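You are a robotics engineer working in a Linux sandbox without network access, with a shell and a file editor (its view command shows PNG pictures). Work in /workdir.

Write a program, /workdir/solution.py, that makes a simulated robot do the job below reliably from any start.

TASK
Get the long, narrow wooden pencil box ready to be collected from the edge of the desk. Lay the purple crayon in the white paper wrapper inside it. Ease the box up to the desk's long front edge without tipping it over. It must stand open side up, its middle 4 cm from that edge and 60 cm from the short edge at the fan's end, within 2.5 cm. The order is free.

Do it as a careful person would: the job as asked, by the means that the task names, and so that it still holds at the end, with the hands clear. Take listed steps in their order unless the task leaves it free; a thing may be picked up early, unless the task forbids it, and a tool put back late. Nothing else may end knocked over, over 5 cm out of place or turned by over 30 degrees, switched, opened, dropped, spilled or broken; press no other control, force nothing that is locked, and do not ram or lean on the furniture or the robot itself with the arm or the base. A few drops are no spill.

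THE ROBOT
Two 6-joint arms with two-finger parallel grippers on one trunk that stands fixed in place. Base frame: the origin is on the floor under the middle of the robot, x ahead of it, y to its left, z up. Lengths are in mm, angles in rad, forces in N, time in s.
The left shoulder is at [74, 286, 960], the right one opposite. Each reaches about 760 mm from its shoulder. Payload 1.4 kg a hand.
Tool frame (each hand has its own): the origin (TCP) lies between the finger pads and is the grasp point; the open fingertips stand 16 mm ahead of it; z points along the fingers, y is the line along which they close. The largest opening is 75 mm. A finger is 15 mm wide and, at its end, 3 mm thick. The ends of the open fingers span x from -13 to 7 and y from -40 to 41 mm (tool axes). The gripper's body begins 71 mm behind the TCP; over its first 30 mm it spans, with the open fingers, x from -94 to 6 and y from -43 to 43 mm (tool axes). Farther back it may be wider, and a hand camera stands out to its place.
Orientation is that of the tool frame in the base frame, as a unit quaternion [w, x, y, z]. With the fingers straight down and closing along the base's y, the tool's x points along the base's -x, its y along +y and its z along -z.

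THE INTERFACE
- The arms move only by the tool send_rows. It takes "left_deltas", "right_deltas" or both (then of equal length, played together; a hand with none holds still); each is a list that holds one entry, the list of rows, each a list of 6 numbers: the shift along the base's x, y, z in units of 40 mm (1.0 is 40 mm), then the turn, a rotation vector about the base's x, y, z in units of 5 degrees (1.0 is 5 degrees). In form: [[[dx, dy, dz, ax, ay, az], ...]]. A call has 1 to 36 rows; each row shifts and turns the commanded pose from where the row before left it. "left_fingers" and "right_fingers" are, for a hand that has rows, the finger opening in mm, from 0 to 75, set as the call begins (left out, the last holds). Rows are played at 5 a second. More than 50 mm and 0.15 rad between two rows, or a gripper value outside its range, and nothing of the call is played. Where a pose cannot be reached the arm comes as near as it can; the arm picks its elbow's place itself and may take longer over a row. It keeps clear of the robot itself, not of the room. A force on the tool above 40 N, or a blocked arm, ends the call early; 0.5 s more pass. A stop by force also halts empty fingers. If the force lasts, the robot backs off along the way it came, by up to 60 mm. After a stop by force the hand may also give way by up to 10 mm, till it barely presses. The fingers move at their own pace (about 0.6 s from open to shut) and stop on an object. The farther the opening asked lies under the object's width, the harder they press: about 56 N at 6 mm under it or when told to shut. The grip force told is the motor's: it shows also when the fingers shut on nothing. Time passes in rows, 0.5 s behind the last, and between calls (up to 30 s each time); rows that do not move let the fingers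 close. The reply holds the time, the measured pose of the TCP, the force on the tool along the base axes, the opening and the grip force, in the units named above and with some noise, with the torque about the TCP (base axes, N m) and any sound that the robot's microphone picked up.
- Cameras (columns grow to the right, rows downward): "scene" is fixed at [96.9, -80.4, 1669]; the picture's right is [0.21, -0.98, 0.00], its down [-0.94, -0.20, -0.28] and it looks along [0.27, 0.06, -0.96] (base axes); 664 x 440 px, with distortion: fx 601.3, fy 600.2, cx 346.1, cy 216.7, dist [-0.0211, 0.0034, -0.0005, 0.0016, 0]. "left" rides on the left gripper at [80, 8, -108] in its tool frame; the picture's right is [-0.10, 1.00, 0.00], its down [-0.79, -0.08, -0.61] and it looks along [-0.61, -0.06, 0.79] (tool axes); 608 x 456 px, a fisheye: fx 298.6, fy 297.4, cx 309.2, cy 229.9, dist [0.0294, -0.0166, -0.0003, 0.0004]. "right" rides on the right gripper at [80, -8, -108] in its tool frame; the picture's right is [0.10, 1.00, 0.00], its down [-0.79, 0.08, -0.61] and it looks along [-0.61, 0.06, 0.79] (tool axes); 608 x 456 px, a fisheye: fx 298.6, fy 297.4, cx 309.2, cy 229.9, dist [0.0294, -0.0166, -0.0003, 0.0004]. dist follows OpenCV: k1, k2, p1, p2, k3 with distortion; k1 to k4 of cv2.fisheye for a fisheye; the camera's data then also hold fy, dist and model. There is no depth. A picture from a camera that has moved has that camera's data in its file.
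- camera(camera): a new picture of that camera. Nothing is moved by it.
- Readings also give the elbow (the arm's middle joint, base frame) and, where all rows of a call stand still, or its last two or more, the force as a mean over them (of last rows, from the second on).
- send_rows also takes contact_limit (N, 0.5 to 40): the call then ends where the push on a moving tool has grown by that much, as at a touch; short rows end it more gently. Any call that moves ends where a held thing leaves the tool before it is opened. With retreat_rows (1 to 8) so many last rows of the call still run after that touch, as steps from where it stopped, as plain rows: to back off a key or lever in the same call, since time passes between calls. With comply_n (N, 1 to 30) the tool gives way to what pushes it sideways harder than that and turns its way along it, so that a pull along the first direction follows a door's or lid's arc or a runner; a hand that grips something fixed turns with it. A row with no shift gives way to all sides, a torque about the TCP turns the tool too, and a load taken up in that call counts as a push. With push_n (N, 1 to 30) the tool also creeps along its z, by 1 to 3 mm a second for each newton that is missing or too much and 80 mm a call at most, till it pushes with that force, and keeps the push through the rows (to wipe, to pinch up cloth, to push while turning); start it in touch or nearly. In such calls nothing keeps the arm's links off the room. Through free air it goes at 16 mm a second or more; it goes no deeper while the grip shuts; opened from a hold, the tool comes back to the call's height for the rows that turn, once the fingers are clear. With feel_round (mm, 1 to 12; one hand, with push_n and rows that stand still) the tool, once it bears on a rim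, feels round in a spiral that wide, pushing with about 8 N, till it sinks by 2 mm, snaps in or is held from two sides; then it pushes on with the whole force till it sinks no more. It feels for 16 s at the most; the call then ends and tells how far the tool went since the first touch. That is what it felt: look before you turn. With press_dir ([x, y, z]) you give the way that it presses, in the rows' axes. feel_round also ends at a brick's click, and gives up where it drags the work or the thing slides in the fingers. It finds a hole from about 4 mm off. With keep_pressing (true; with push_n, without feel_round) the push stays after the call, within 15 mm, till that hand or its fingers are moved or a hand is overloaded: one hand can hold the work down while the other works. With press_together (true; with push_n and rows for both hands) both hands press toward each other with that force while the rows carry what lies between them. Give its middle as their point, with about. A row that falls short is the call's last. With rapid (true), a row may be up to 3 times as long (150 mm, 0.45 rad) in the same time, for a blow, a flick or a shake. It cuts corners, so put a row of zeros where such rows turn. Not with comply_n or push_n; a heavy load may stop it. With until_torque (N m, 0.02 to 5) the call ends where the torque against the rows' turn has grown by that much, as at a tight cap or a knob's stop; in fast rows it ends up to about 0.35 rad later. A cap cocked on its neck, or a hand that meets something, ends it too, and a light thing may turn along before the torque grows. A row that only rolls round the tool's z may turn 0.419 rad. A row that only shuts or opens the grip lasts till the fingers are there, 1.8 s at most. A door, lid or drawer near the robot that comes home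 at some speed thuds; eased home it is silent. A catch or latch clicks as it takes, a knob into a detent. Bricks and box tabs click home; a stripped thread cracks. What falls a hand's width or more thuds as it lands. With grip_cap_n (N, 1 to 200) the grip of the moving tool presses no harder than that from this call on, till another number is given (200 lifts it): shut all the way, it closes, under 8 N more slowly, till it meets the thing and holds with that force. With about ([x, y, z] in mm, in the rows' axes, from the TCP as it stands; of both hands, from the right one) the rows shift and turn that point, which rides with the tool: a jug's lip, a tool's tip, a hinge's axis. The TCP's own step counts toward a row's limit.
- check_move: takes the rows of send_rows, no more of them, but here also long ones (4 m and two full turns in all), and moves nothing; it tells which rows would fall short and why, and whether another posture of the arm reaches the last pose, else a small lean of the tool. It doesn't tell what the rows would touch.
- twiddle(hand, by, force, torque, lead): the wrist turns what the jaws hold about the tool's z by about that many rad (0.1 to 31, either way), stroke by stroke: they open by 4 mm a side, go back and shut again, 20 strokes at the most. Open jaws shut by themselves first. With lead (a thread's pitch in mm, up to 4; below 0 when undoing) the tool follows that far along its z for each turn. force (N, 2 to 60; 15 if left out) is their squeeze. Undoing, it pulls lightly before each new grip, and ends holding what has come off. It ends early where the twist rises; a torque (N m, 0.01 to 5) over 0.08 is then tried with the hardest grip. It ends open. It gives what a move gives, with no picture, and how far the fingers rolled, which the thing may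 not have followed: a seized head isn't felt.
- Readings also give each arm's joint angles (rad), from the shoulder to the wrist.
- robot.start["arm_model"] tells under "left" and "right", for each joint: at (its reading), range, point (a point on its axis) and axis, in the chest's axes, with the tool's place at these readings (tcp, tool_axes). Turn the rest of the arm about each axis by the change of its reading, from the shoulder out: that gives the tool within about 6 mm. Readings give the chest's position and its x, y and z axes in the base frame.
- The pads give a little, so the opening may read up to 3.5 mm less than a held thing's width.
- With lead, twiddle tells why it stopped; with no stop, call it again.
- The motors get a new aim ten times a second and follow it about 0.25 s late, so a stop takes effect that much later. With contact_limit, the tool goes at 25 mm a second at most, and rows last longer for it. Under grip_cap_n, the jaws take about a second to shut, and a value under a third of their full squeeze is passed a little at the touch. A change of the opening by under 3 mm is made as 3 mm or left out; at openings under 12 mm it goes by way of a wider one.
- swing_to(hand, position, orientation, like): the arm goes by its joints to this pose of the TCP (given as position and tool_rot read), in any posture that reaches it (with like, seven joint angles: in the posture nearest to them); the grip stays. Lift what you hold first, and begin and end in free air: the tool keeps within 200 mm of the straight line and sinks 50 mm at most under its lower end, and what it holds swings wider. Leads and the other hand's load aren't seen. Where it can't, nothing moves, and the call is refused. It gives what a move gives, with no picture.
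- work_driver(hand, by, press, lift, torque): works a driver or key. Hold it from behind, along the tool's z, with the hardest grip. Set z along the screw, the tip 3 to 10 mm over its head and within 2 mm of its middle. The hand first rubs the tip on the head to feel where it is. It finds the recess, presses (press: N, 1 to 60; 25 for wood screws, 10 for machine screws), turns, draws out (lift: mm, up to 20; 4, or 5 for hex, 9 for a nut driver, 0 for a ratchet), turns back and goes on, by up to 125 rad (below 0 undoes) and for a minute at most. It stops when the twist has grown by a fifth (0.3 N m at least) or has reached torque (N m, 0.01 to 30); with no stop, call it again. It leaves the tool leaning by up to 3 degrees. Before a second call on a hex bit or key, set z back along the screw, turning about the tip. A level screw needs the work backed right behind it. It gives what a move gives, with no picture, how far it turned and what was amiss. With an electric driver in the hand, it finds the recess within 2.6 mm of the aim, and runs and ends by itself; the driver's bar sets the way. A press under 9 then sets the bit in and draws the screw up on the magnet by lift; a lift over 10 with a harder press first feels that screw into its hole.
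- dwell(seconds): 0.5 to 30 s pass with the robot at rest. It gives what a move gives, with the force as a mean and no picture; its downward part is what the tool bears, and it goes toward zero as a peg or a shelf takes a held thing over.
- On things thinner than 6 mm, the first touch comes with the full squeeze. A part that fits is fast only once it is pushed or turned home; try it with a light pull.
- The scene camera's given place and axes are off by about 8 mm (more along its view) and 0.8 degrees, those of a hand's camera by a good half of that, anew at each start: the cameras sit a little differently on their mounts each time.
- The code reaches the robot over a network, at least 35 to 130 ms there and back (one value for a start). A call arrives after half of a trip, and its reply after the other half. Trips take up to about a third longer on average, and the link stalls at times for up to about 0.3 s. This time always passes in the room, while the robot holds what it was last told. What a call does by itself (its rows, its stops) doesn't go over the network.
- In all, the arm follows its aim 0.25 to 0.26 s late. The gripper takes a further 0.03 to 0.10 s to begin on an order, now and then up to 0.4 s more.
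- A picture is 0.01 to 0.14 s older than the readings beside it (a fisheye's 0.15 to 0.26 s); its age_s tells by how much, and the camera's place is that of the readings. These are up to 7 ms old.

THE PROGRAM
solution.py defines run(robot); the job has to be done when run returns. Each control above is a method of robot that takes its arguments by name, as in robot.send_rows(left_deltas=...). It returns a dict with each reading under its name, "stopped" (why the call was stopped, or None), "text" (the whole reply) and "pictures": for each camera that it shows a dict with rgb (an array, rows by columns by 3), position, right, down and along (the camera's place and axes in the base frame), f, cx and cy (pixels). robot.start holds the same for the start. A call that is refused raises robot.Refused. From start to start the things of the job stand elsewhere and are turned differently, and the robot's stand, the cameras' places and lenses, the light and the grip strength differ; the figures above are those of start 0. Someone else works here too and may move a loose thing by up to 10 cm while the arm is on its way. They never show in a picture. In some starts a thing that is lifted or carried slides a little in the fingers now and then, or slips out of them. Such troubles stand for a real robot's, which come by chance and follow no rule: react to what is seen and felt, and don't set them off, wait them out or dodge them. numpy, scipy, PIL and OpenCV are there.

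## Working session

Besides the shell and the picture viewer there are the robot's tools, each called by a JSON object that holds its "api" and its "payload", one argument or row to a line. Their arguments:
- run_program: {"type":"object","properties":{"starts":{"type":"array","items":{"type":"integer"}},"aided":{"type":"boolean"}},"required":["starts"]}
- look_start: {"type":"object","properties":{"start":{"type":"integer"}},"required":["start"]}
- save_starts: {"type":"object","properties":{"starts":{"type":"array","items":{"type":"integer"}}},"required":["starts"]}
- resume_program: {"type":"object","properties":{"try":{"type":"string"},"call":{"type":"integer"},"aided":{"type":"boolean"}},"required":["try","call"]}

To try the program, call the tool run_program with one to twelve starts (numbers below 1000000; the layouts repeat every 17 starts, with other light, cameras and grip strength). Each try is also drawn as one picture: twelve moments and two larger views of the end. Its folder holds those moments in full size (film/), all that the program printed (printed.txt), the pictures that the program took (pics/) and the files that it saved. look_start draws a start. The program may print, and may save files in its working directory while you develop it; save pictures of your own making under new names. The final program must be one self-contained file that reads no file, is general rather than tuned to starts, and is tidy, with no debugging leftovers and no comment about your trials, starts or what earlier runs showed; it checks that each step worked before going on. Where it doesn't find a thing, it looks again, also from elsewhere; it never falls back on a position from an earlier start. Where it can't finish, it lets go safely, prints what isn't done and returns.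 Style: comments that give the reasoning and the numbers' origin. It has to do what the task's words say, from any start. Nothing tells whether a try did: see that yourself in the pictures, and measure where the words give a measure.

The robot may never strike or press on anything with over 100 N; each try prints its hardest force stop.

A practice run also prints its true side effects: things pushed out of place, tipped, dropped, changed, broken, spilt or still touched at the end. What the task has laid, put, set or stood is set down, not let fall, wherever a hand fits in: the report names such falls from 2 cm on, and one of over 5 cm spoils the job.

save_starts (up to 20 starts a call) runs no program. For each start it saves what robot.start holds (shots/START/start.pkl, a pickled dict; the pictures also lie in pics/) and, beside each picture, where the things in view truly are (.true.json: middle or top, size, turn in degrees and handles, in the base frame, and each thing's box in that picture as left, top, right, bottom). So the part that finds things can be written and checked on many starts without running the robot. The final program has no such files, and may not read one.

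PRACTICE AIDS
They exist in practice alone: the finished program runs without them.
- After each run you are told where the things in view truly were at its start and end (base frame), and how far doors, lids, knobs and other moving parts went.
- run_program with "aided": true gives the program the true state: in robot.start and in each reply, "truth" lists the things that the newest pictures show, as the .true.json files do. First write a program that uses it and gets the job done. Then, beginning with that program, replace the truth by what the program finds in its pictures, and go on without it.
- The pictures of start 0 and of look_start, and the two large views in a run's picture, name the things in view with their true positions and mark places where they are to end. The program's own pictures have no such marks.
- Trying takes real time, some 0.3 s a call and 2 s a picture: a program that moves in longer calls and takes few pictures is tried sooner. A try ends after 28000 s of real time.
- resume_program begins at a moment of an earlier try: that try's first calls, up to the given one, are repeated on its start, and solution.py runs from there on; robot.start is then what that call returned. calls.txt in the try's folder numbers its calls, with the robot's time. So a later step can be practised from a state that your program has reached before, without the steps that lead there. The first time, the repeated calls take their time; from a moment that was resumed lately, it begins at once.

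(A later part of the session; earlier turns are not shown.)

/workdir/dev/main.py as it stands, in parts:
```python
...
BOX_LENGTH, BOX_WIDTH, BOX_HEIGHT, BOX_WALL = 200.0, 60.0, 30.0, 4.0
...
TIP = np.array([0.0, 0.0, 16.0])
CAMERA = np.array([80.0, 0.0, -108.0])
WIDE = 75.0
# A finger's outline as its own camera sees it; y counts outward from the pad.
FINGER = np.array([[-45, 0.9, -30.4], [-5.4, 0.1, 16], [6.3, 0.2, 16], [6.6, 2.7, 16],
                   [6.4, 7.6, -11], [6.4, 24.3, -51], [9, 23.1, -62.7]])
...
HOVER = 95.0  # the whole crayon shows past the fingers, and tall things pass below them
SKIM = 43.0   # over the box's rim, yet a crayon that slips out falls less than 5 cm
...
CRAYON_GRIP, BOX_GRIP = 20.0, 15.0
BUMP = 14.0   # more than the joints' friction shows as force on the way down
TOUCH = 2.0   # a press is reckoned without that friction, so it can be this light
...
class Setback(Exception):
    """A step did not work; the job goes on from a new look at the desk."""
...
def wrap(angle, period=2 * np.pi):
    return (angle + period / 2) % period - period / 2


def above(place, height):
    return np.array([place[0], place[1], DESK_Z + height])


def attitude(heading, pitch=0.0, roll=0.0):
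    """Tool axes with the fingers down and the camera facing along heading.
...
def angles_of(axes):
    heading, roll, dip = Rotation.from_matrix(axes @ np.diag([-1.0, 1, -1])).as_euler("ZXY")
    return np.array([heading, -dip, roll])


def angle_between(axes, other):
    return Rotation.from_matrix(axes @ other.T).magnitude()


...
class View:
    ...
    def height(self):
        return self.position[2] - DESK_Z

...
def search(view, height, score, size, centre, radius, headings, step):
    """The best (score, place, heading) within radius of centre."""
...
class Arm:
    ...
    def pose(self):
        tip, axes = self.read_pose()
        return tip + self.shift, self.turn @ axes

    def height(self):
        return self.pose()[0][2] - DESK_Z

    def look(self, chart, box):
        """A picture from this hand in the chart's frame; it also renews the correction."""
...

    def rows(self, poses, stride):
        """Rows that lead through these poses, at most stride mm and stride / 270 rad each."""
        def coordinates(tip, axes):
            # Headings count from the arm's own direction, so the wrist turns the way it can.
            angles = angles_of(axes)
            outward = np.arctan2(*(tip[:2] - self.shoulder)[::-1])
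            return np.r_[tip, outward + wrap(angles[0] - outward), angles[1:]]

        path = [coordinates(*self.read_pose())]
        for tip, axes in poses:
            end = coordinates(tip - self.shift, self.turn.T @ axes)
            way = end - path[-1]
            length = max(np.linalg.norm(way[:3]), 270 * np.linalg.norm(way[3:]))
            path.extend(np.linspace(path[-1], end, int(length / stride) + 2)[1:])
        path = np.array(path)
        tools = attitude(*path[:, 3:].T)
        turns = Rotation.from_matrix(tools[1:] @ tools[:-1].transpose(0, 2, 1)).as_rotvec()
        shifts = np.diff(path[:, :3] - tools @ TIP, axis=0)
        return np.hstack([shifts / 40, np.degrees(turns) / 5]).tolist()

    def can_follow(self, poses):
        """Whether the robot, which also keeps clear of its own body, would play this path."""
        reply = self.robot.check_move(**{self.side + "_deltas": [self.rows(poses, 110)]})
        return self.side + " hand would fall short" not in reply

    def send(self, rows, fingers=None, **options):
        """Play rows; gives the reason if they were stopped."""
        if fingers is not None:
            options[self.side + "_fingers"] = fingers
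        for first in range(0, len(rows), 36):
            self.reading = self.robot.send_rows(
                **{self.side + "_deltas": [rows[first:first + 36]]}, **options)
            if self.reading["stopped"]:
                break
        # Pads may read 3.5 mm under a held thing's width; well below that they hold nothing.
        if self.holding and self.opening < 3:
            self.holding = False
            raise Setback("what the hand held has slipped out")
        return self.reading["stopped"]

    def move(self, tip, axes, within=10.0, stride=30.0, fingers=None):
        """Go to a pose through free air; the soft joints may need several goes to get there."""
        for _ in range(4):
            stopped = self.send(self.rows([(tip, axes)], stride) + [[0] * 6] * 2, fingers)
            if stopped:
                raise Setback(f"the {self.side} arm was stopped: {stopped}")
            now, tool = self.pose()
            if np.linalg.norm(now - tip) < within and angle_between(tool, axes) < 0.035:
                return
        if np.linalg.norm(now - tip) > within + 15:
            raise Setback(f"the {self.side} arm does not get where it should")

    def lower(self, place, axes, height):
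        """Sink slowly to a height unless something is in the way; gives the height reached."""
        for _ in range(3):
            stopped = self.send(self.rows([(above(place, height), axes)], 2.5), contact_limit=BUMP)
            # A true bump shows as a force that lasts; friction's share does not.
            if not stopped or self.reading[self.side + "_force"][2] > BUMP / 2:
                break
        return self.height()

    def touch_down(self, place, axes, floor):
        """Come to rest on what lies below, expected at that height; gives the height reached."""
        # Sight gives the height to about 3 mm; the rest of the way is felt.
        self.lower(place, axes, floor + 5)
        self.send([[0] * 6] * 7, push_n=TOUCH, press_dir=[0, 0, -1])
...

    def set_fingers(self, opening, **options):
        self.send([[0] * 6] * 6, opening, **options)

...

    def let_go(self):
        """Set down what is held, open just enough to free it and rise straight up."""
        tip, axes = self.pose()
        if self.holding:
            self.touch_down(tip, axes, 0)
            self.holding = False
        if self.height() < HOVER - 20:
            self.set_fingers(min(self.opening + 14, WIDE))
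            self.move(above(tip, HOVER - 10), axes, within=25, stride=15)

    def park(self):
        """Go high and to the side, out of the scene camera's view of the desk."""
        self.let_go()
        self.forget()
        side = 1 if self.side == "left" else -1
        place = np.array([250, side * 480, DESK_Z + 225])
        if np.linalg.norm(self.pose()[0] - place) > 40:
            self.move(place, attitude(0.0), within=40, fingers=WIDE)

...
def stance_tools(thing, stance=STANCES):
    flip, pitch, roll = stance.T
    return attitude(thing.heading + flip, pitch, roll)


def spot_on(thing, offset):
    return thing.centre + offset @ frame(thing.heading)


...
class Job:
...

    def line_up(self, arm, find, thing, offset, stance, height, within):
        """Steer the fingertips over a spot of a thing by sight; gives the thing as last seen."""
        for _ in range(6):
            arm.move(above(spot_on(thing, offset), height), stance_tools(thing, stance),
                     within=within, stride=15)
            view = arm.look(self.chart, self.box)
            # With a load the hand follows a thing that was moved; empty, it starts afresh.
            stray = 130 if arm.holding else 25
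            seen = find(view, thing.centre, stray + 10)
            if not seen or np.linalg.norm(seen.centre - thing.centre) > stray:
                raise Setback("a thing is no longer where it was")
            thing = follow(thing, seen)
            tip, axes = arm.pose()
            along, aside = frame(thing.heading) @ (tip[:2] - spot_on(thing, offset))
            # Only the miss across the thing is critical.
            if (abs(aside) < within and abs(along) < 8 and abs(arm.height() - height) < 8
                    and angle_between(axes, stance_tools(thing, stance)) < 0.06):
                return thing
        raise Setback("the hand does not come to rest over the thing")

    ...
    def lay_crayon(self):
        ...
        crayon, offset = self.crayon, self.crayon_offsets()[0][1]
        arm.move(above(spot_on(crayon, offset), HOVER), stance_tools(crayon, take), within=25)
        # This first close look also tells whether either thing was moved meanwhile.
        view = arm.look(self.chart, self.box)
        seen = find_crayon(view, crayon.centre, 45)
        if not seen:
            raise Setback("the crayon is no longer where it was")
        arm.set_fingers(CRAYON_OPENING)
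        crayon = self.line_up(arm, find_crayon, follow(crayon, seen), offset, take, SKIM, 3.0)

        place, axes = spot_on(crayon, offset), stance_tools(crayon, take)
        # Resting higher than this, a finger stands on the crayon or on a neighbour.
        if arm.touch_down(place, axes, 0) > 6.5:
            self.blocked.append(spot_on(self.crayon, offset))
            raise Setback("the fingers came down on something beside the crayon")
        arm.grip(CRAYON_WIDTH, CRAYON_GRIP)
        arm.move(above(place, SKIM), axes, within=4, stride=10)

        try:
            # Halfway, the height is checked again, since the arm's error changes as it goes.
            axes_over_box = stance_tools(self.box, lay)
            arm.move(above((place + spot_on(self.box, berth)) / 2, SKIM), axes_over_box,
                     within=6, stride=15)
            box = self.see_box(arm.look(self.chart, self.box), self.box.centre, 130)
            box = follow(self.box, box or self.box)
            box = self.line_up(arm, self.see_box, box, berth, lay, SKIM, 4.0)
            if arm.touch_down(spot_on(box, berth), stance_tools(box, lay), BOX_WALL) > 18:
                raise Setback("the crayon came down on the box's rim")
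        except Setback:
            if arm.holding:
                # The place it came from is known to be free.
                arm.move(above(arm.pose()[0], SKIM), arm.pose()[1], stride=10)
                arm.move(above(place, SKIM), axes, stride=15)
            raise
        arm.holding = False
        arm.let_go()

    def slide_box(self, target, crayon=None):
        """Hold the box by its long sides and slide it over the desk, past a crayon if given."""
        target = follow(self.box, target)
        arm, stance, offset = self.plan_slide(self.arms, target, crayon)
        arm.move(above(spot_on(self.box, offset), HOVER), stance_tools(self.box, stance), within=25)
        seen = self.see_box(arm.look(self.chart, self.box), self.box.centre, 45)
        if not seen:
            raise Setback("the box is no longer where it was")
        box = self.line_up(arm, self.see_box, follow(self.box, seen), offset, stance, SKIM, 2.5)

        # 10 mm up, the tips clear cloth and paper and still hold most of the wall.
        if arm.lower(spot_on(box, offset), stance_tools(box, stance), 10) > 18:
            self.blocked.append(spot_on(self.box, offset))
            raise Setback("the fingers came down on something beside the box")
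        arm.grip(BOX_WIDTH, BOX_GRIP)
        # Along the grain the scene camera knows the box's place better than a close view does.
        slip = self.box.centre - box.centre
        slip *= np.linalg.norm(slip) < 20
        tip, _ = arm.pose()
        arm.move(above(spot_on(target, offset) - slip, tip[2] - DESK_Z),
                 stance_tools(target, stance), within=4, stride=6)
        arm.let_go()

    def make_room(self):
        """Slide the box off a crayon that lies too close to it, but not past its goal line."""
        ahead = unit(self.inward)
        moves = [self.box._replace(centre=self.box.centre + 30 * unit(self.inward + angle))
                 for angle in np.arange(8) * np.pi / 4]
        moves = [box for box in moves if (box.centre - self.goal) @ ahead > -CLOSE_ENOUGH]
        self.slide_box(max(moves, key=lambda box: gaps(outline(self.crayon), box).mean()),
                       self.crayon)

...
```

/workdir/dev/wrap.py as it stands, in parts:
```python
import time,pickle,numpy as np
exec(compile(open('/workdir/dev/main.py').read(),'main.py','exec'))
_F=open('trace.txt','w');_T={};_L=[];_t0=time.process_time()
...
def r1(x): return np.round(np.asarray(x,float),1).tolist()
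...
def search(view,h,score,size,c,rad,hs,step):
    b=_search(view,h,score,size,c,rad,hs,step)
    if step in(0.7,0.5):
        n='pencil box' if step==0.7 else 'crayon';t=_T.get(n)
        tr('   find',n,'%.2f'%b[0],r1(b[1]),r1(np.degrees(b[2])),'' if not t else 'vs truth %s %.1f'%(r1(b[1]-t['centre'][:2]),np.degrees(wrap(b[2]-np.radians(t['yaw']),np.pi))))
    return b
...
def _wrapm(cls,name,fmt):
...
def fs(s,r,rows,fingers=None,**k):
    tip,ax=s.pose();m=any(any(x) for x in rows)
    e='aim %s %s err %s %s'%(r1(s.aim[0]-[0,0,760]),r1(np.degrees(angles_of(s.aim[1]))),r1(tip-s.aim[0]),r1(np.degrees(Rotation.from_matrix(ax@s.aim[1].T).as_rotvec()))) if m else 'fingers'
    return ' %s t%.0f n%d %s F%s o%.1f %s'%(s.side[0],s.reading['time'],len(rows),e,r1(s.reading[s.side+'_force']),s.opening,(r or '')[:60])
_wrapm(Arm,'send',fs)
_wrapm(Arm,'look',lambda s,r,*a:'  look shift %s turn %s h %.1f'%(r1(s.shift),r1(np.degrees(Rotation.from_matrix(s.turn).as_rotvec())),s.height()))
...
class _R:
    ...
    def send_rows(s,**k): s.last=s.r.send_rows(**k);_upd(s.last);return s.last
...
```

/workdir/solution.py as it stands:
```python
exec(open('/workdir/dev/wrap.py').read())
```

View /workdir/runs/007_start0/film.png

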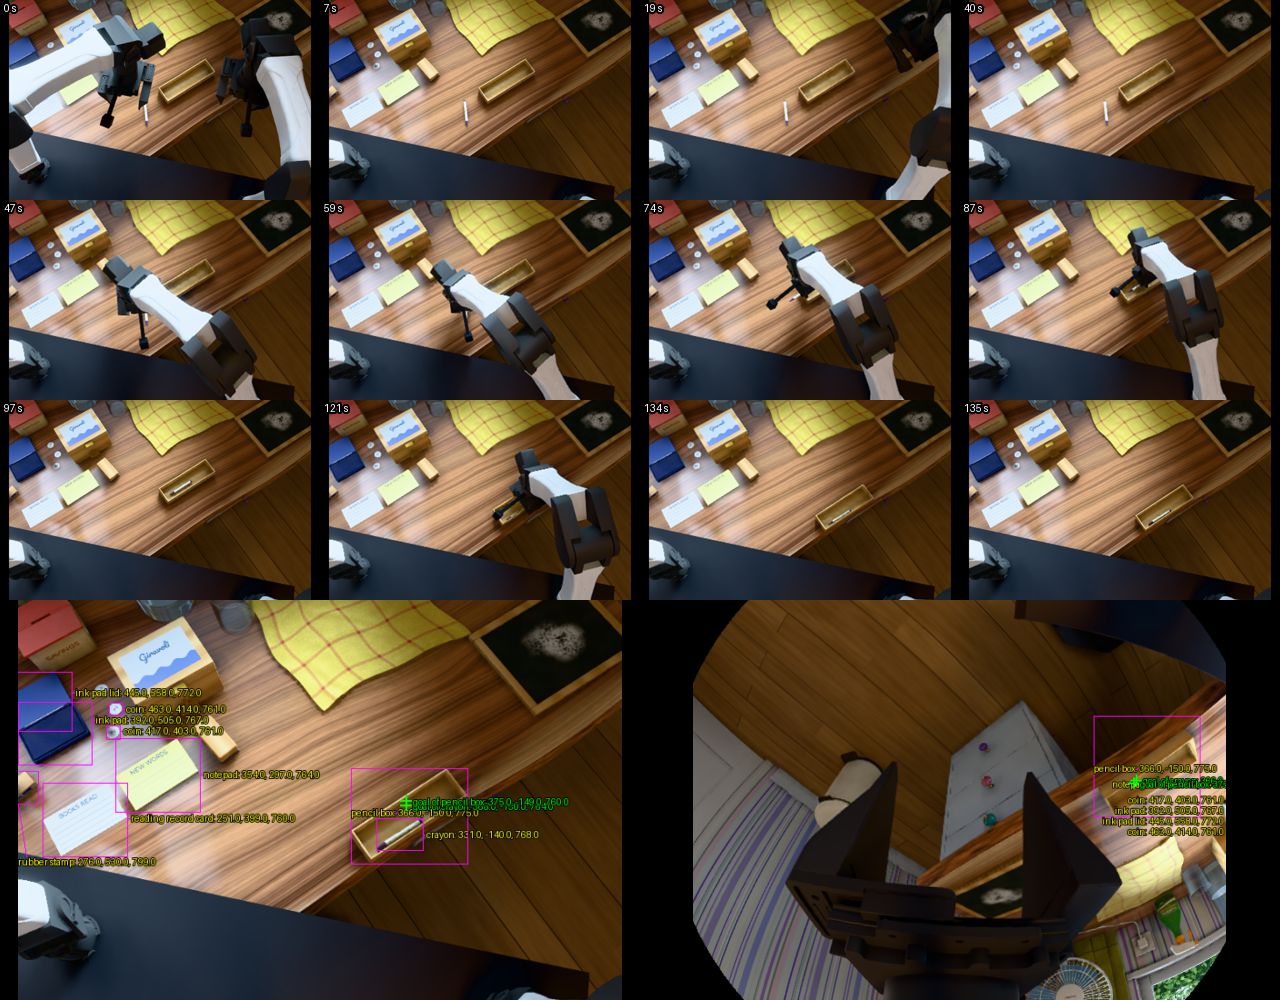

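```bash
cd /workdir/dev; cat > ed.py <<'E'
s=open('/workdir/dev/main.py').read()
def rep(a,b):
    global s
    assert s.count(a)>=1,a
    s=s.replace(a,b)
def between(a,b,new):
    global s
    i=s.index(a);j=s.index(b,i);s=s[:i]+new+s[j:]
def save(): open('/workdir/dev/main.py','w').write(s);compile(s,'m','exec')
E
python3 - <<'E'
from ed import *
rep("BUMP = 14.0   # more than","BUMP = 10.0   # more than")
between("    def rows(self","    def can_follow",'''    def path(self, poses, stride):
        """Poses from here through the given ones, at most stride mm and stride / 270 rad apart."""
        def coordinates(tip, axes):
            # Headings count from the arm's own direction, so the wrist turns the way it can.
            angles = angles_of(axes)
            outward = np.arctan2(*(tip[:2] - self.shoulder)[::-1])
            return np.r_[tip, outward + wrap(angles[0] - outward), angles[1:]]

        stops = [coordinates(*self.pose())]
        for end in (coordinates(*pose) for pose in poses):
            way = end - stops[-1]
            length = max(np.linalg.norm(way[:3]), 270 * np.linalg.norm(way[3:]))
            stops.extend(np.linspace(stops[-1], end, int(length / stride) + 2)[1:])
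        stops = np.array(stops)
        return stops[:, :3], attitude(*stops[:, 3:].T)

    def rows(self, poses, stride):
        tips, tools = self.path(poses, stride)
        tools = self.turn.T @ tools
        turns = Rotation.from_matrix(tools[1:] @ tools[:-1].transpose(0, 2, 1)).as_rotvec()
        shifts = np.diff(tips - tools @ TIP, axis=0)
        return np.hstack([shifts / 40, np.degrees(turns) / 5]).tolist()

''')
between("    def send(self","    def set_fingers",'''    def send(self, rows, fingers=None, **options):
        if fingers is not None:
            options[self.side + "_fingers"] = fingers
        for first in range(0, len(rows), 36):
            self.reading = self.robot.send_rows(
                **{self.side + "_deltas": [rows[first:first + 36]]}, **options)
            # Pads may read 3.5 mm under a held thing's width; well below that they hold nothing.
            if self.holding and self.opening < 3:
                self.holding = False
                raise Setback("what the hand held has slipped out")
            if self.reading["stopped"]:
                raise Setback(f"the {self.side} arm was stopped: {self.reading['stopped']}")

    def is_at(self, tip, axes, within):
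        now, tool = self.pose()
        return np.linalg.norm(now - tip) < within and angle_between(tool, axes) < 0.035

    def move(self, tip, axes, within=10.0, stride=30.0, fingers=None):
        """Go to a pose through free air; the soft joints may need several goes to get there."""
        for _ in range(4):
            self.send(self.rows([(tip, axes)], stride) + [STILL] * 2, fingers)
            if self.is_at(tip, axes, within):
                return
        if np.linalg.norm(self.pose()[0] - tip) > within + 15:
            raise Setback(f"the {self.side} arm does not get where it should")

    def creep(self, tip, axes, piece=7.0, within=3.0):
        """Keep closely to a straight line, unless something bears the hand on its way down.

        A joint that reverses stands still for up to 20 mm of command, which bends a long move.
        Short pieces, each aimed from where the last one truly ended, keep it straight.
        """
        stops = list(zip(*self.path([(tip, axes)], piece)))[1:]
        for stop in stops + [(tip, axes)] * 3:
            self.send(self.rows([stop], piece / 2))
            borne = self.reading[self.side + "_force"][2] > BUMP
            if self.is_at(tip, axes, within) or (borne and self.pose()[0][2] > stop[0][2] + 4):
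                return

    def touch_down(self, place, axes, floor):
        """Come to rest on what lies below, expected at that height; gives the height reached."""
        # Sight gives the height to about 3 mm; the rest of the way is felt.
        if self.height() > floor + 10:
            self.creep(above(place, floor + 6), axes)
        self.send([STILL] * 7, push_n=TOUCH, press_dir=[0, 0, -1])
        return self.height()

''')
rep("self.send([[0] * 6] * 6, opening","self.send([STILL] * 6, opening")
rep("WIDE = 75.0\n","WIDE = 75.0\nSTILL = [0] * 6\n")
between("    def let_go","    def park",'''    def let_go(self):
        """Set down what is held, open just enough to free it and rise straight up."""
        tip, axes = self.pose()
        if self.holding:
            self.touch_down(tip, axes, BOX_WALL)
            self.holding = False
        if self.height() < SKIM - 8:
            self.set_fingers(min(self.opening + 18, WIDE))
            self.creep(above(tip, SKIM), axes, within=8)
        if self.height() < HOVER - 20:
            self.move(above(tip, HOVER), axes, within=25)

''')
rep("""            arm.move(above(spot_on(thing, offset), height), stance_tools(thing, stance),
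                     within=within, stride=15)
""","""            arm.creep(above(spot_on(thing, offset), SKIM), stance_tools(thing, stance), 30, within)
""")
rep("def line_up(self, arm, find, thing, offset, stance, height, within):","def line_up(self, arm, find, thing, offset, stance, within):")
rep("abs(arm.height() - height) < 8","abs(arm.height() - SKIM) < 8")
rep("take, SKIM, 3.0)","take, 3.0)");rep("stance, SKIM, 2.5)","stance, 2.5)")
between("        arm.move(above(place, SKIM), axes, within=4","            if arm.touch_down(spot_on(box, berth)",'''        arm.creep(above(place, SKIM), axes)

        try:
            # Halfway, the height is checked again, since the arm's error changes as it goes.
            arm.creep(above((place + spot_on(self.box, berth)) / 2, SKIM),
                      stance_tools(self.box, lay), 40, 6)
            arm.look(self.chart, self.box)
            box = self.line_up(arm, self.see_box, self.box, berth, lay, 4.0)
''')
rep("""                arm.move(above(arm.pose()[0], SKIM), arm.pose()[1], stride=10)
                arm.move(above(place, SKIM), axes, stride=15)
""","""                arm.creep(above(arm.pose()[0], SKIM), arm.pose()[1])
                arm.creep(above(place, SKIM), axes, 40, 6)
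""")
rep("""        if arm.lower(spot_on(box, offset), stance_tools(box, stance), 10) > 18:
""","""        arm.creep(above(spot_on(box, offset), 10), stance_tools(box, stance))
        if arm.height() > 18:
""")
between("        tip, _ = arm.pose()\n        arm.move(above(spot_on(target","    def make_room",'''        arm.creep(above(spot_on(target, offset) - slip, arm.height()),
                  stance_tools(target, stance), 20, 2.5)
        arm.let_go()

''')
rep("""            self.touch_down(tip, axes, BOX_WALL)
""","""            self.touch_down(tip, axes, BOX_WALL)
""")
save()
E
python3 - <<'E'
s=open('/workdir/dev/wrap.py').read()
s=s.replace("if step in(0.7,0.5):","if step in(0.7,0.5) and rad>2:")
s=s.replace("if m else 'fingers'","if m else 'still h %.1f'%s.height()")
s=s.replace("_wrapm(Arm,'send',fs)","""_wrapm(Arm,'send',lambda *a,**k:'     '+fs(*a,**k))
_wrapm(Arm,'touch_down',lambda s,r,*a:'  touch h %.1f F%s'%(r,r1(s.reading[s.side+'_force'])))
_wrapm(Arm,'grip',lambda s,r,*a:'  grip o %.1f h %.1f'%(s.opening,s.height()))""")
open('/workdir/dev/wrap.py','w').write(s)
E
cat > res.py <<'E'
import sys,glob,re,pickle,numpy as np
for d in sorted(glob.glob(f'/workdir/runs/{sys.argv[1]}_start*'),key=lambda d:int(d.split('start')[1])):
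    T=open(d+'/trace.txt').read().splitlines();print('==',d.split('start')[1])
    g=[l.split('GOAL')[1] for l in T if 'GOAL' in l]
    print('  goal',[re.search(r'uv (\[.*?\])',l).group(1) if 'uv' in l else l.split(']')[0] for l in g])
    print('  ',' | '.join(re.sub(r'\s+',' ',l[6:]).replace('.0,',',').replace('.0]',']') for l in T if re.search('PLAN|EXC|touch|grip|cannot',l)))
    f=lambda n:[float(l.split(n)[1].split()[0]) for l in T if n in l]
    print('   box',f('find pencil box'),'\n   crayon',f('find crayon'),'\n   agree',f('agree'),T[-1].split('boxerr')[-1],T[-1][:6])
E
```

```text
(no output)
```

{"api": "run_program", "payload": {
  "starts": [1,2,5,9,10,6],
  "aided": true
}}

```text
start 1: the program ran to its end; ended at 161 s after 100 calls; force stops 0; side effects: none; picture: runs/008_start1/film.png
truly, at the start (base frame, mm): crayon middle [354.0, 2.0, 764.0], turned 155.0 degrees; pencil box top [367.0, 97.0, 764.0], turned 135.0 degrees; pencil box middle [367.0, 97.0, 775.0], turned 135.0 degrees; walnut desk top [354.0, 382.0, 760.0], turned 45.0 degrees; felt board eraser middle [400.0, 244.0, 776.0], turned 53.0 degrees; notepad middle [318.0, 332.0, 764.0], turned -43.0 degrees; winding key middle [444.0, 303.0, 796.0], turned to -0.0 degrees (shut 0.0, open 1440.0); music box lid middle [495.0, 353.0, 850.0], turned to -0.0 degrees (shut 0.0, open 100.0); music box middle [495.0, 354.0, 797.0], turned 45.0 degrees; reading record card middle [216.0, 435.0, 760.0], turned -45.0 degrees; coin middle [382.0, 438.0, 761.0], turned 45.0 degrees; coin middle [428.0, 449.0, 761.0], turned 75.0 degrees; coin middle [460.0, 488.0, 761.0], turned 105.0 degrees; tumbler middle [658.0, 276.0, 806.0], turned -45.0 degrees; ink pad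 middle [356.0, 540.0, 767.0], turned 45.0 degrees; rubber stamp middle [240.0, 566.0, 799.0], turned -33.0 degrees
truly, at the end (base frame, mm): crayon middle [354.0, -148.0, 768.0], turned 134.0 degrees; pencil box top [345.0, -107.0, 764.0], turned 134.0 degrees; pencil box middle [345.0, -107.0, 775.0], turned 134.0 degrees; walnut desk top [354.0, 382.0, 760.0], turned 45.0 degrees; rubber stamp middle [240.0, 566.0, 799.0], turned -33.0 degrees; reading record card middle [216.0, 435.0, 760.0], turned -45.0 degrees; ink pad middle [356.0, 540.0, 767.0], turned 45.0 degrees; coin middle [382.0, 438.0, 761.0], turned 45.0 degrees; notepad middle [318.0, 332.0, 764.0], turned -43.0 degrees; coin middle [428.0, 449.0, 761.0], turned 75.0 degrees; ink pad lid middle [410.0, 594.0, 772.0], turned to 180.0 degrees (shut 0.0, open 180.0); music box lid middle [495.0, 353.0, 850.0], turned to -0.0 degrees (shut 0.0, open 100.0); coin middle [460.0, 488.0, 761.0], turned 105.0 degrees; winding key middle [444.0, 303.0, 796.0], turned to -0.0 degrees (shut 0.0, open 1440.0); money box lid middle [534.0, 590.0, 843.0], turned to -0.0 degrees (shut 0.0, open 110.0); music box middle [495.0, 354.0, 797.0], turned 45.0 degrees
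truly, parts that move: winding key turns from 0 (shut) to 1440 (open) degrees: -0 at the start, -0 to -0 on the way, -0 at the end; music box lid turns from 0 (shut) to 100 (open) degrees: -0 at the start, -0 to -0 on the way, -0 at the end; ink pad lid turns from 0 (shut) to 180 (open) degrees: 180 at the start, 180 to 180 on the way, 180 at the end; dial turns from 0 (shut) to 355 (open) degrees: 0 at the start, 0 to 0 on the way, 0 at the end; money box lid turns from 0 (shut) to 110 (open) degrees: -0 at the start, -0 to -0 on the way, -0 at the end
Done: the crayon lies in the box, and the box stands at its place by the edge.

start 2: the program ran to its end; ended at 518 s after 319 calls; force stops 0; side effects: none; picture: runs/008_start2/film.png
truly, at the start (base frame, mm): crayon middle [551.0, 123.0, 764.0], turned 116.0 degrees; pencil box top [519.0, -52.0, 764.0], turned 90.0 degrees; pencil box middle [519.0, -52.0, 775.0], turned 90.0 degrees; walnut desk top [820.0, 220.0, 760.0], turned 0.0 degrees
truly, at the end (base frame, mm): crayon middle [520.0, -45.0, 768.0], turned 89.0 degrees; pencil box top [517.0, -53.0, 764.0], turned 91.0 degrees; pencil box middle [517.0, -53.0, 775.0], turned 91.0 degrees; walnut desk top [820.0, 220.0, 760.0], turned 0.0 degrees; chalk slate middle [580.0, -550.0, 765.0], turned 0.0 degrees
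truly, parts that move: winding key turns from 0 (shut) to 1440 (open) degrees: -0 at the start, -0 to -0 on the way, -0 at the end; music box lid turns from 0 (shut) to 100 (open) degrees: -0 at the start, -0 to -0 on the way, -0 at the end
Setback: a thing is no longer where it was
Setback: the fingers came down on something beside the crayon
Setback: the fingers came down on something beside the crayon
Setback: the fingers came down on something beside the crayon
Setback: the fingers came down on something beside the crayon
Setback: the fingers came down on something beside the crayon
Setback: the fingers came down on something beside the crayon
Setback: the fingers came down on something beside the crayon
Setback: the fingers came down on something beside the crayon
Setback: the fingers came down on something beside the crayon
Not done: the box is not at its place by the edge.

start 5: the program ran to its end; ended at 83 s after 409 calls; force stops 0; side effects: none; picture: runs/008_start5/film.png
truly, at the start (base frame, mm): crayon middle [192.0, 182.0, 764.0], turned 125.0 degrees; pencil box top [356.0, 47.0, 764.0], turned 135.0 degrees; pencil box middle [356.0, 47.0, 775.0], turned 135.0 degrees; walnut desk top [318.0, 417.0, 760.0], turned 45.0 degrees; felt board eraser middle [364.0, 279.0, 776.0], turned 53.0 degrees; winding key middle [409.0, 338.0, 796.0], turned to -0.0 degrees (shut 0.0, open 1440.0); music box lid middle [459.0, 388.0, 850.0], turned to -0.0 degrees (shut 0.0, open 100.0); notepad middle [283.0, 368.0, 764.0], turned -43.0 degrees; music box middle [460.0, 389.0, 797.0], turned 45.0 degrees; coin middle [346.0, 474.0, 761.0], turned 45.0 degrees; coin middle [392.0, 484.0, 761.0], turned 75.0 degrees; reading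 record card middle [180.0, 470.0, 760.0], turned -45.0 degrees; tumbler middle [622.0, 311.0, 806.0], turned -45.0 degrees; coin middle [424.0, 523.0, 761.0], turned 105.0 degrees; ink pad middle [321.0, 576.0, 767.0], turned 45.0 degrees; water jug middle [658.0, 474.0, 865.0], turned 45.0 degrees
truly, at the end (base frame, mm): crayon middle [192.0, 182.0, 764.0], turned 125.0 degrees; pencil box top [356.0, 47.0, 764.0], turned 135.0 degrees; pencil box middle [356.0, 47.0, 775.0], turned 135.0 degrees; walnut desk top [318.0, 417.0, 760.0], turned 45.0 degrees; reading record card middle [180.0, 470.0, 760.0], turned -45.0 degrees; rubber stamp middle [205.0, 601.0, 799.0], turned -33.0 degrees; coin middle [346.0, 474.0, 761.0], turned 45.0 degrees; notepad middle [283.0, 368.0, 764.0], turned -43.0 degrees; ink pad middle [321.0, 576.0, 767.0], turned 45.0 degrees; music box lid middle [459.0, 388.0, 850.0], turned to -0.0 degrees (shut 0.0, open 100.0); coin middle [392.0, 484.0, 761.0], turned 75.0 degrees; winding key middle [409.0, 338.0, 796.0], turned to -0.0 degrees (shut 0.0, open 1440.0); coin middle [424.0, 523.0, 761.0], turned 105.0 degrees; ink pad lid middle [374.0, 629.0, 772.0], turned to 180.0 degrees (shut 0.0, open 180.0); music box middle [460.0, 389.0, 797.0], turned 45.0 degrees; felt board eraser middle [364.0, 279.0, 776.0], turned 53.0 degrees
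truly, parts that move: winding key turns from 0 (shut) to 1440 (open) degrees: -0 at the start, -0 to -0 on the way, -0 at the end; music box lid turns from 0 (shut) to 100 (open) degrees: -0 at the start, -0 to -0 on the way, -0 at the end; ink pad lid turns from 0 (shut) to 180 (open) degrees: 180 at the start, 180 to 180 on the way, 180 at the end
Setback: no arm reaches both the crayon and the box
Setback: no arm reaches both the crayon and the box
Setback: no arm reaches both the crayon and the box
Setback: no arm reaches both the crayon and the box
Setback: no arm reaches both the crayon and the box
Setback: no arm reaches both the crayon and the box
Setback: no arm reaches both the crayon and the box
Setback: no arm reaches both the crayon and the box
Setback: no arm reaches both the crayon and the box
Setback: no arm reaches both the crayon and the box
Setback: no arm reaches both the crayon and the box
Not done: the crayon is not in the box; the box is not at its place by the edge.

start 9: the program ran to its end; ended at 144 s after 92 calls; force stops 0; side effects: none; picture: runs/008_start9/film.png
truly, at the start (base frame, mm): crayon middle [370.0, 148.0, 764.0], turned 120.0 degrees; pencil box top [448.0, -43.0, 764.0], turned 135.0 degrees; pencil box middle [448.0, -43.0, 775.0], turned 135.0 degrees; walnut desk top [389.0, 346.0, 760.0], turned 45.0 degrees; rubber stamp middle [276.0, 530.0, 799.0], turned -33.0 degrees; reading record card middle [251.0, 399.0, 760.0], turned -45.0 degrees; ink pad middle [392.0, 505.0, 767.0], turned 45.0 degrees; coloured pencil middle [153.0, 527.0, 763.0], turned -135.0 degrees; coin middle [417.0, 403.0, 761.0], turned 45.0 degrees; dial middle [248.0, 658.0, 808.0], turned to 0.0 degrees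 (shut 0.0, open 355.0); notepad middle [354.0, 297.0, 764.0], turned -43.0 degrees; coloured pencil middle [139.0, 577.0, 763.0], turned -127.0 degrees; reading timer middle [248.0, 658.0, 777.0], turned -45.0 degrees; ink pad lid middle [445.0, 558.0, 772.0], turned to 180.0 degrees (shut 0.0, open 180.0); coin middle [463.0, 414.0, 761.0], turned 75.0 degrees; coloured pencil middle [100.0, 595.0, 763.0], turned -138.0 degrees
truly, at the end (base frame, mm): crayon middle [342.0, -139.0, 768.0], turned 135.0 degrees; pencil box top [377.0, -143.0, 764.0], turned 134.0 degrees; pencil box middle [377.0, -143.0, 775.0], turned 134.0 degrees; walnut desk top [389.0, 346.0, 760.0], turned 45.0 degrees; reading record card middle [251.0, 399.0, 760.0], turned -45.0 degrees; coloured pencil middle [153.0, 527.0, 763.0], turned -135.0 degrees; ink pad middle [392.0, 505.0, 767.0], turned 45.0 degrees; coloured pencil middle [139.0, 577.0, 763.0], turned -127.0 degrees; coloured pencil middle [100.0, 595.0, 763.0], turned -138.0 degrees; coin middle [417.0, 403.0, 761.0], turned 45.0 degrees; ink pad lid middle [445.0, 558.0, 772.0], turned to 180.0 degrees (shut 0.0, open 180.0); notepad middle [354.0, 297.0, 764.0], turned -43.0 degrees; coin middle [463.0, 414.0, 761.0], turned 75.0 degrees; music box lid middle [530.0, 318.0, 850.0], turned to -0.0 degrees (shut 0.0, open 100.0); coloured pencil middle [481.0, 694.0, 828.0], turned 134.0 degrees; money box lid middle [569.0, 555.0, 843.0], turned to -0.0 degrees (shut 0.0, open 110.0)
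truly, parts that move: dial turns from 0 (shut) to 355 (open) degrees: 0 at the start, 0 to 0 on the way, 0 at the end; ink pad lid turns from 0 (shut) to 180 (open) degrees: 180 at the start, 180 to 180 on the way, 180 at the end; winding key turns from 0 (shut) to 1440 (open) degrees: -0 at the start, -0 to -0 on the way, -0 at the end; music box lid turns from 0 (shut) to 100 (open) degrees: -0 at the start, -0 to -0 on the way, -0 at the end; money box lid turns from 0 (shut) to 110 (open) degrees: -0 at the start, -0 to -0 on the way, -0 at the end
Done: the crayon lies in the box, and the box stands at its place by the edge.

start 10: the program ran to its end; ended at 167 s after 102 calls; force stops 0; side effects: none; picture: runs/008_start10/film.png
truly, at the start (base frame, mm): crayon middle [386.0, 34.0, 764.0], turned 132.0 degrees; pencil box top [301.0, 35.0, 764.0], turned 135.0 degrees; pencil box middle [301.0, 35.0, 775.0], turned 135.0 degrees; walnut desk top [354.0, 382.0, 760.0], turned 45.0 degrees; felt board eraser middle [400.0, 244.0, 776.0], turned 53.0 degrees; winding key middle [444.0, 303.0, 796.0], turned to -0.0 degrees (shut 0.0, open 1440.0); notepad middle [318.0, 332.0, 764.0], turned -43.0 degrees; music box lid middle [495.0, 353.0, 850.0], turned to -0.0 degrees (shut 0.0, open 100.0); music box middle [495.0, 353.0, 797.0], turned 45.0 degrees; coin middle [382.0, 438.0, 761.0], turned 45.0 degrees; reading record card middle [216.0, 435.0, 760.0], turned -45.0 degrees; coin middle [428.0, 449.0, 761.0], turned 75.0 degrees; tumbler middle [658.0, 276.0, 806.0], turned -45.0 degrees; coin middle [460.0, 488.0, 761.0], turned 105.0 degrees
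truly, at the end (base frame, mm): crayon middle [330.0, -83.0, 768.0], turned 132.0 degrees; pencil box top [338.0, -113.0, 764.0], turned 134.0 degrees; pencil box middle [338.0, -113.0, 775.0], turned 134.0 degrees; walnut desk top [354.0, 382.0, 760.0], turned 45.0 degrees; reading record card middle [216.0, 435.0, 760.0], turned -45.0 degrees; ink pad middle [356.0, 540.0, 767.0], turned 45.0 degrees; coin middle [382.0, 438.0, 761.0], turned 45.0 degrees; notepad middle [318.0, 332.0, 764.0], turned -43.0 degrees; coloured pencil middle [117.0, 563.0, 763.0], turned -135.0 degrees; coin middle [428.0, 449.0, 761.0], turned 75.0 degrees; ink pad lid middle [410.0, 594.0, 772.0], turned to 180.0 degrees (shut 0.0, open 180.0); music box lid middle [495.0, 353.0, 850.0], turned to -0.0 degrees (shut 0.0, open 100.0); winding key middle [444.0, 303.0, 796.0], turned to -0.0 degrees (shut 0.0, open 1440.0); money box lid middle [534.0, 590.0, 843.0], turned to -0.0 degrees (shut 0.0, open 110.0); music box middle [495.0, 353.0, 797.0], turned 45.0 degrees; felt board eraser middle [400.0, 244.0, 776.0], turned 53.0 degrees
truly, parts that move: winding key turns from 0 (shut) to 1440 (open) degrees: -0 at the start, -0 to -0 on the way, -0 at the end; music box lid turns from 0 (shut) to 100 (open) degrees: -0 at the start, -0 to -0 on the way, -0 at the end; ink pad lid turns from 0 (shut) to 180 (open) degrees: 180 at the start, 180 to 180 on the way, 180 at the end; money box lid turns from 0 (shut) to 110 (open) degrees: -0 at the start, -0 to -0 on the way, -0 at the end; dial turns from 0 (shut) to 355 (open) degrees: 0 at the start, 0 to 0 on the way, 0 at the end
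Setback: a thing is no longer where it was
Done: the crayon lies in the box, and the box stands at its place by the edge.

start 6: the program ran to its end; ended at 160 s after 97 calls; force stops 0; side effects: none; picture: runs/008_start6/film.png
truly, at the start (base frame, mm): crayon middle [318.0, 194.0, 764.0], turned 76.0 degrees; pencil box top [398.0, -53.0, 764.0], turned 135.0 degrees; pencil box middle [398.0, -53.0, 775.0], turned 135.0 degrees; walnut desk top [389.0, 346.0, 760.0], turned 45.0 degrees; felt board eraser middle [435.0, 209.0, 776.0], turned 53.0 degrees; notepad middle [354.0, 297.0, 764.0], turned -43.0 degrees; winding key middle [480.0, 267.0, 796.0], turned to -0.0 degrees (shut 0.0, open 1440.0); music box lid middle [530.0, 318.0, 850.0], turned to -0.0 degrees (shut 0.0, open 100.0); music box middle [530.0, 318.0, 797.0], turned 45.0 degrees; reading record card middle [251.0, 399.0, 760.0], turned -45.0 degrees; coin middle [417.0, 403.0, 761.0], turned 45.0 degrees; coin middle [463.0, 414.0, 761.0], turned 75.0 degrees; tumbler middle [693.0, 240.0, 806.0], turned -45.0 degrees; coin middle [495.0, 452.0, 761.0], turned 105.0 degrees
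truly, at the end (base frame, mm): crayon middle [342.0, -139.0, 768.0], turned 134.0 degrees; pencil box top [373.0, -147.0, 764.0], turned 134.0 degrees; pencil box middle [373.0, -147.0, 775.0], turned 134.0 degrees; walnut desk top [389.0, 346.0, 760.0], turned 45.0 degrees; rubber stamp middle [276.0, 530.0, 799.0], turned -33.0 degrees; reading record card middle [251.0, 399.0, 760.0], turned -45.0 degrees; coloured pencil middle [153.0, 527.0, 763.0], turned -135.0 degrees; ink pad middle [392.0, 505.0, 767.0], turned 45.0 degrees; reading timer middle [248.0, 658.0, 777.0], turned -45.0 degrees; coin middle [417.0, 403.0, 761.0], turned 45.0 degrees; ink pad lid middle [445.0, 558.0, 772.0], turned to 180.0 degrees (shut 0.0, open 180.0); notepad middle [354.0, 297.0, 764.0], turned -43.0 degrees; coin middle [463.0, 414.0, 761.0], turned 75.0 degrees; coin middle [495.0, 452.0, 761.0], turned 105.0 degrees; music box lid middle [530.0, 318.0, 850.0], turned to -0.0 degrees (shut 0.0, open 100.0); money box lid middle [569.0, 555.0, 843.0], turned to -0.0 degrees (shut 0.0, open 110.0)
truly, parts that move: winding key turns from 0 (shut) to 1440 (open) degrees: -0 at the start, -0 to -0 on the way, -0 at the end; music box lid turns from 0 (shut) to 100 (open) degrees: -0 at the start, -0 to -0 on the way, -0 at the end; ink pad lid turns from 0 (shut) to 180 (open) degrees: 180 at the start, 180 to 180 on the way, 180 at the end; dial turns from 0 (shut) to 355 (open) degrees: 0 at the start, 0 to 0 on the way, 0 at the end; money box lid turns from 0 (shut) to 110 (open) degrees: -0 at the start, -0 to -0 on the way, -0 at the end
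Done: the crayon lies in the box, and the box stands at its place by the edge.
```

```bash
cd /workdir; python3 dev/res.py 008 | cut -c1-900
```

```text
== 1
  goal ['[0.0, -0.1]', '[0.8, -2.0]', '[1.3, 2.4]', '[0.4, 1.0]']
   PLAN crayon left [180, 10, 0] [180, 10, 0] [24 0] |  touch h 3.8 F[0.4, -1.2, 4.7] |  grip o 6.6 h 3.8 |  touch h 5.9 F[0.1, -0.6, 4.5] | PLAN slide left [180, 10, 0] [0. 0.] |  grip o 59.7 h 9.1 |  touch h 10.7 F[-3.9, 7.5, 4.9]
   box [0.83, 0.83, 0.83, 0.41, 0.46, 0.46, 0.85, 0.81, 0.66, 0.82] 
   crayon [0.92, 0.91, 0.93, 0.93, 0.9, 0.81] 
   agree [0.38, 0.48, 0.44, 0.36, 0.49, 0.4, 0.38, 0.43, 0.39, 0.38, 0.41, 0.4]  [5.6, -1.1]  44.2 
== 2
  goal ['[1.6, 1.9]', '[2.0, 3.6]', '[2.0, 3.7]', '[2.0, 1.6]']
   PLAN crayon left [180, 20, 0] [180, 20, 10] [24 0] | EXC Setback('a thing is no longer where it was') | PLAN crayon left [180, 40, 10] [180, 40, 0] [24 0] |  touch h 8.9 F[0.8, 1.6, 5.9] | EXC Setback('the fingers came down on something beside the crayon') | PLAN crayon left [180, 40, 10] [180, 40, 0] [0 0] |  touch h 7.8 F[-3.4, 2.1, 4.3] | EXC Setback('the fingers came down on something beside the crayon') | PLAN crayon left [180, 40, 10] [180, 40, 0] [24 0] |  touch h 10.7 F[-7.3, 3.1, 5.6] | EXC Setback('the fingers came down on something beside the crayon') | PLAN crayon left [180, 40, 20] [180, 40, 0] [0 0] |  touch h 10.9 F[-3.4, 2.4, 6.7] | EXC Setback('the fingers came down on something beside the crayon') | PLAN crayon left [180, 40, 0] [180, 40, 0] [24 0] |  touch h 7.0 F[-5.6, 2.2, 4.3] | EXC Setback('the fingers came down on something beside the crayon') | PLAN crayon lef
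   box [0.77, 0.78, 0.78, 0.77, 0.78, 0.78, 0.78, 0.78, 0.78, 0.78, 0.78, 0.78, 0.78, 0.49, 0.78] 
   crayon [0.87, 0.88, 0.96, 0.29, 0.87, 0.92, 0.89, 0.87, 0.94, 0.88, 0.91, 0.87, 0.91, 0.88, 0.87, 0.94, 0.92, 0.87, 0.9, 0.87, 0.87, 0.93, 0.88, 0.87, 0.94, 0.91, 0.87, 0.92, 0.87, 0.87, 0.94, 0.92, 0.87, 0.9, 0.86, 0.84] 
   agree [0.33, 0.52, 0.52, 0.45, 0.51, 0.35, 0.52, 0.49, 0.52, 0.47, 0.53, 0.52, 0.46, 0.54, 0.49, 0.54, 0.5, 0.52, 0.49, 0.54, 0.52, 0.53, 0.46, 0.53, 0.49, 0.55, 0.51, 0.43, 0.35]  [53.5, 65.6]  94.6 
== 5
  goal ['[-0.5, -3.6]', '[0.5, -2.1]', '[0.9, -0.5]', '[0.0, -1.6]']
    cannot follow left |  cannot follow right |  cannot follow left |  cannot follow left |  cannot follow left |  cannot follow right |  cannot follow right |  cannot follow left |  cannot follow left |  cannot follow left |  cannot follow left |  cannot follow left |  cannot follow right |  cannot follow right |  cannot follow right |  cannot follow left |  cannot follow right |  cannot follow right |  cannot follow left |  cannot follow left |  cannot follow left |  cannot follow left |  cannot follow right |  cannot follow right |  cannot follow right |  cannot follow right |  cannot follow right |  cannot follow left |  cannot follow left |  cannot follow right |  cannot follow right |  cannot follow right |  cannot follow left |  cannot follow right |  cannot follow right | EXC Setback('no arm reaches both the crayon and the box') |  cannot follow left |  cannot follow right |  can
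   box [0.81, 0.81, 0.81, 0.81, 0.82, 0.81, 0.81, 0.82, 0.82, 0.82, 0.81, 0.81, 0.81, 0.82] 
   crayon [0.72, 0.71, 0.71, 0.71, 0.72, 0.72, 0.7, 0.71, 0.71, 0.71, 0.72, 0.71, 0.72] 
   agree [0.24, 0.34, 0.32, 0.3]  [122.4, 56.2]  51.7 
== 6
  goal ['[2.8, 17.1]', '[2.0, 8.0]', '[2.0, 2.0]', '[1.0, -1.6]']
   PLAN crayon left [180, 10, 0] [180, 10, 0] [24 0] |  touch h 1.7 F[-0.4, 0.2, 4.1] |  grip o 6.7 h 1.5 |  touch h 5.9 F[0.1, 0.2, 4.7] | PLAN slide right [180, 10, 0] [0. 0.] |  grip o 59.7 h 7.7 |  touch h 6.6 F[-3.9, -0.5, 4.6]
   box [0.89, 0.89, 0.89, 0.55, 0.89, 0.71, 0.69, 0.86] 
   crayon [0.82, 0.81, 0.93, 0.93, 0.81, 0.82] 
   agree [0.26, 0.31, 0.37, 0.24, 0.44, 0.42, 0.35, 0.39, 0.34, 0.33]  [-0.5, -0.7]  37.4 
== 9
  goal ['[-2.1, 2.0]', '[-1.9, -0.4]', '[-1.3, 0.4]', '[-1.6, 2.4]']
   PLAN crayon left [180, 10, 0] [180, 10, 0] [24 0] |  touch h 2.2 F[-0.3, 0.2, 4] |  grip o 6.8 h 2.0 |  touch h 7.1 F[3.5, -2.3, 4.6] | PLAN slide right [180, 10, 0] [0. 0.] |  grip o 59.8 h 9.2 |  touch h 7.3 F[-2, -1, 4.1]
   box [0.85, 0.85, 0.85, 0.56, 0.85, 0.71, 0.72, 0.72] 
   crayon [0.92, 0.93, 0.95, 0.95, 0.88, 0.61] 
   agree [0.25, 0.35, 0.33, 0.3, 0.45, 0.41, 0.48, 0.5, 0.51, 0.48]  [6.1, 1.5]  39.4 
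== 10
  goal ['[4.2, 9.8]', '[3.5, -3.2]', '[3.5, -3.1]', '[3.5, -3.0]']
   PLAN crayon left [180, 10, 0] [180, 10, 0] [24 0] | EXC Setback('a thing is no longer where it was') | PLAN crayon left [180, 10, 0] [180, 10, 0] [24 0] |  touch h 4.4 F[-0.7, 0, 4.7] |  grip o 6.6 h 4.3 |  touch h 7.3 F[-2, 1.6, 3.3] | PLAN slide right [180, 10, 0] [0. 0.] |  grip o 59.8 h 8.0 |  touch h 6.0 F[1.6, 2.3, 4.6]
   box [0.88, 0.88, 0.88, 0.88, 0.55, 0.88, 0.7, 0.7, 0.79] 
   crayon [0.93, 0.93, 0.96, 0.95, 0.27, 0.92, 0.95, 0.96, 0.91, 0.88] 
   agree [0.27, 0.46, 0.44, 0.42, 0.66, 0.53, 0.47, 0.57, 0.44, 0.41, 0.4, 0.57, 0.48]  [-2.5, 3.5]  46.2 
```

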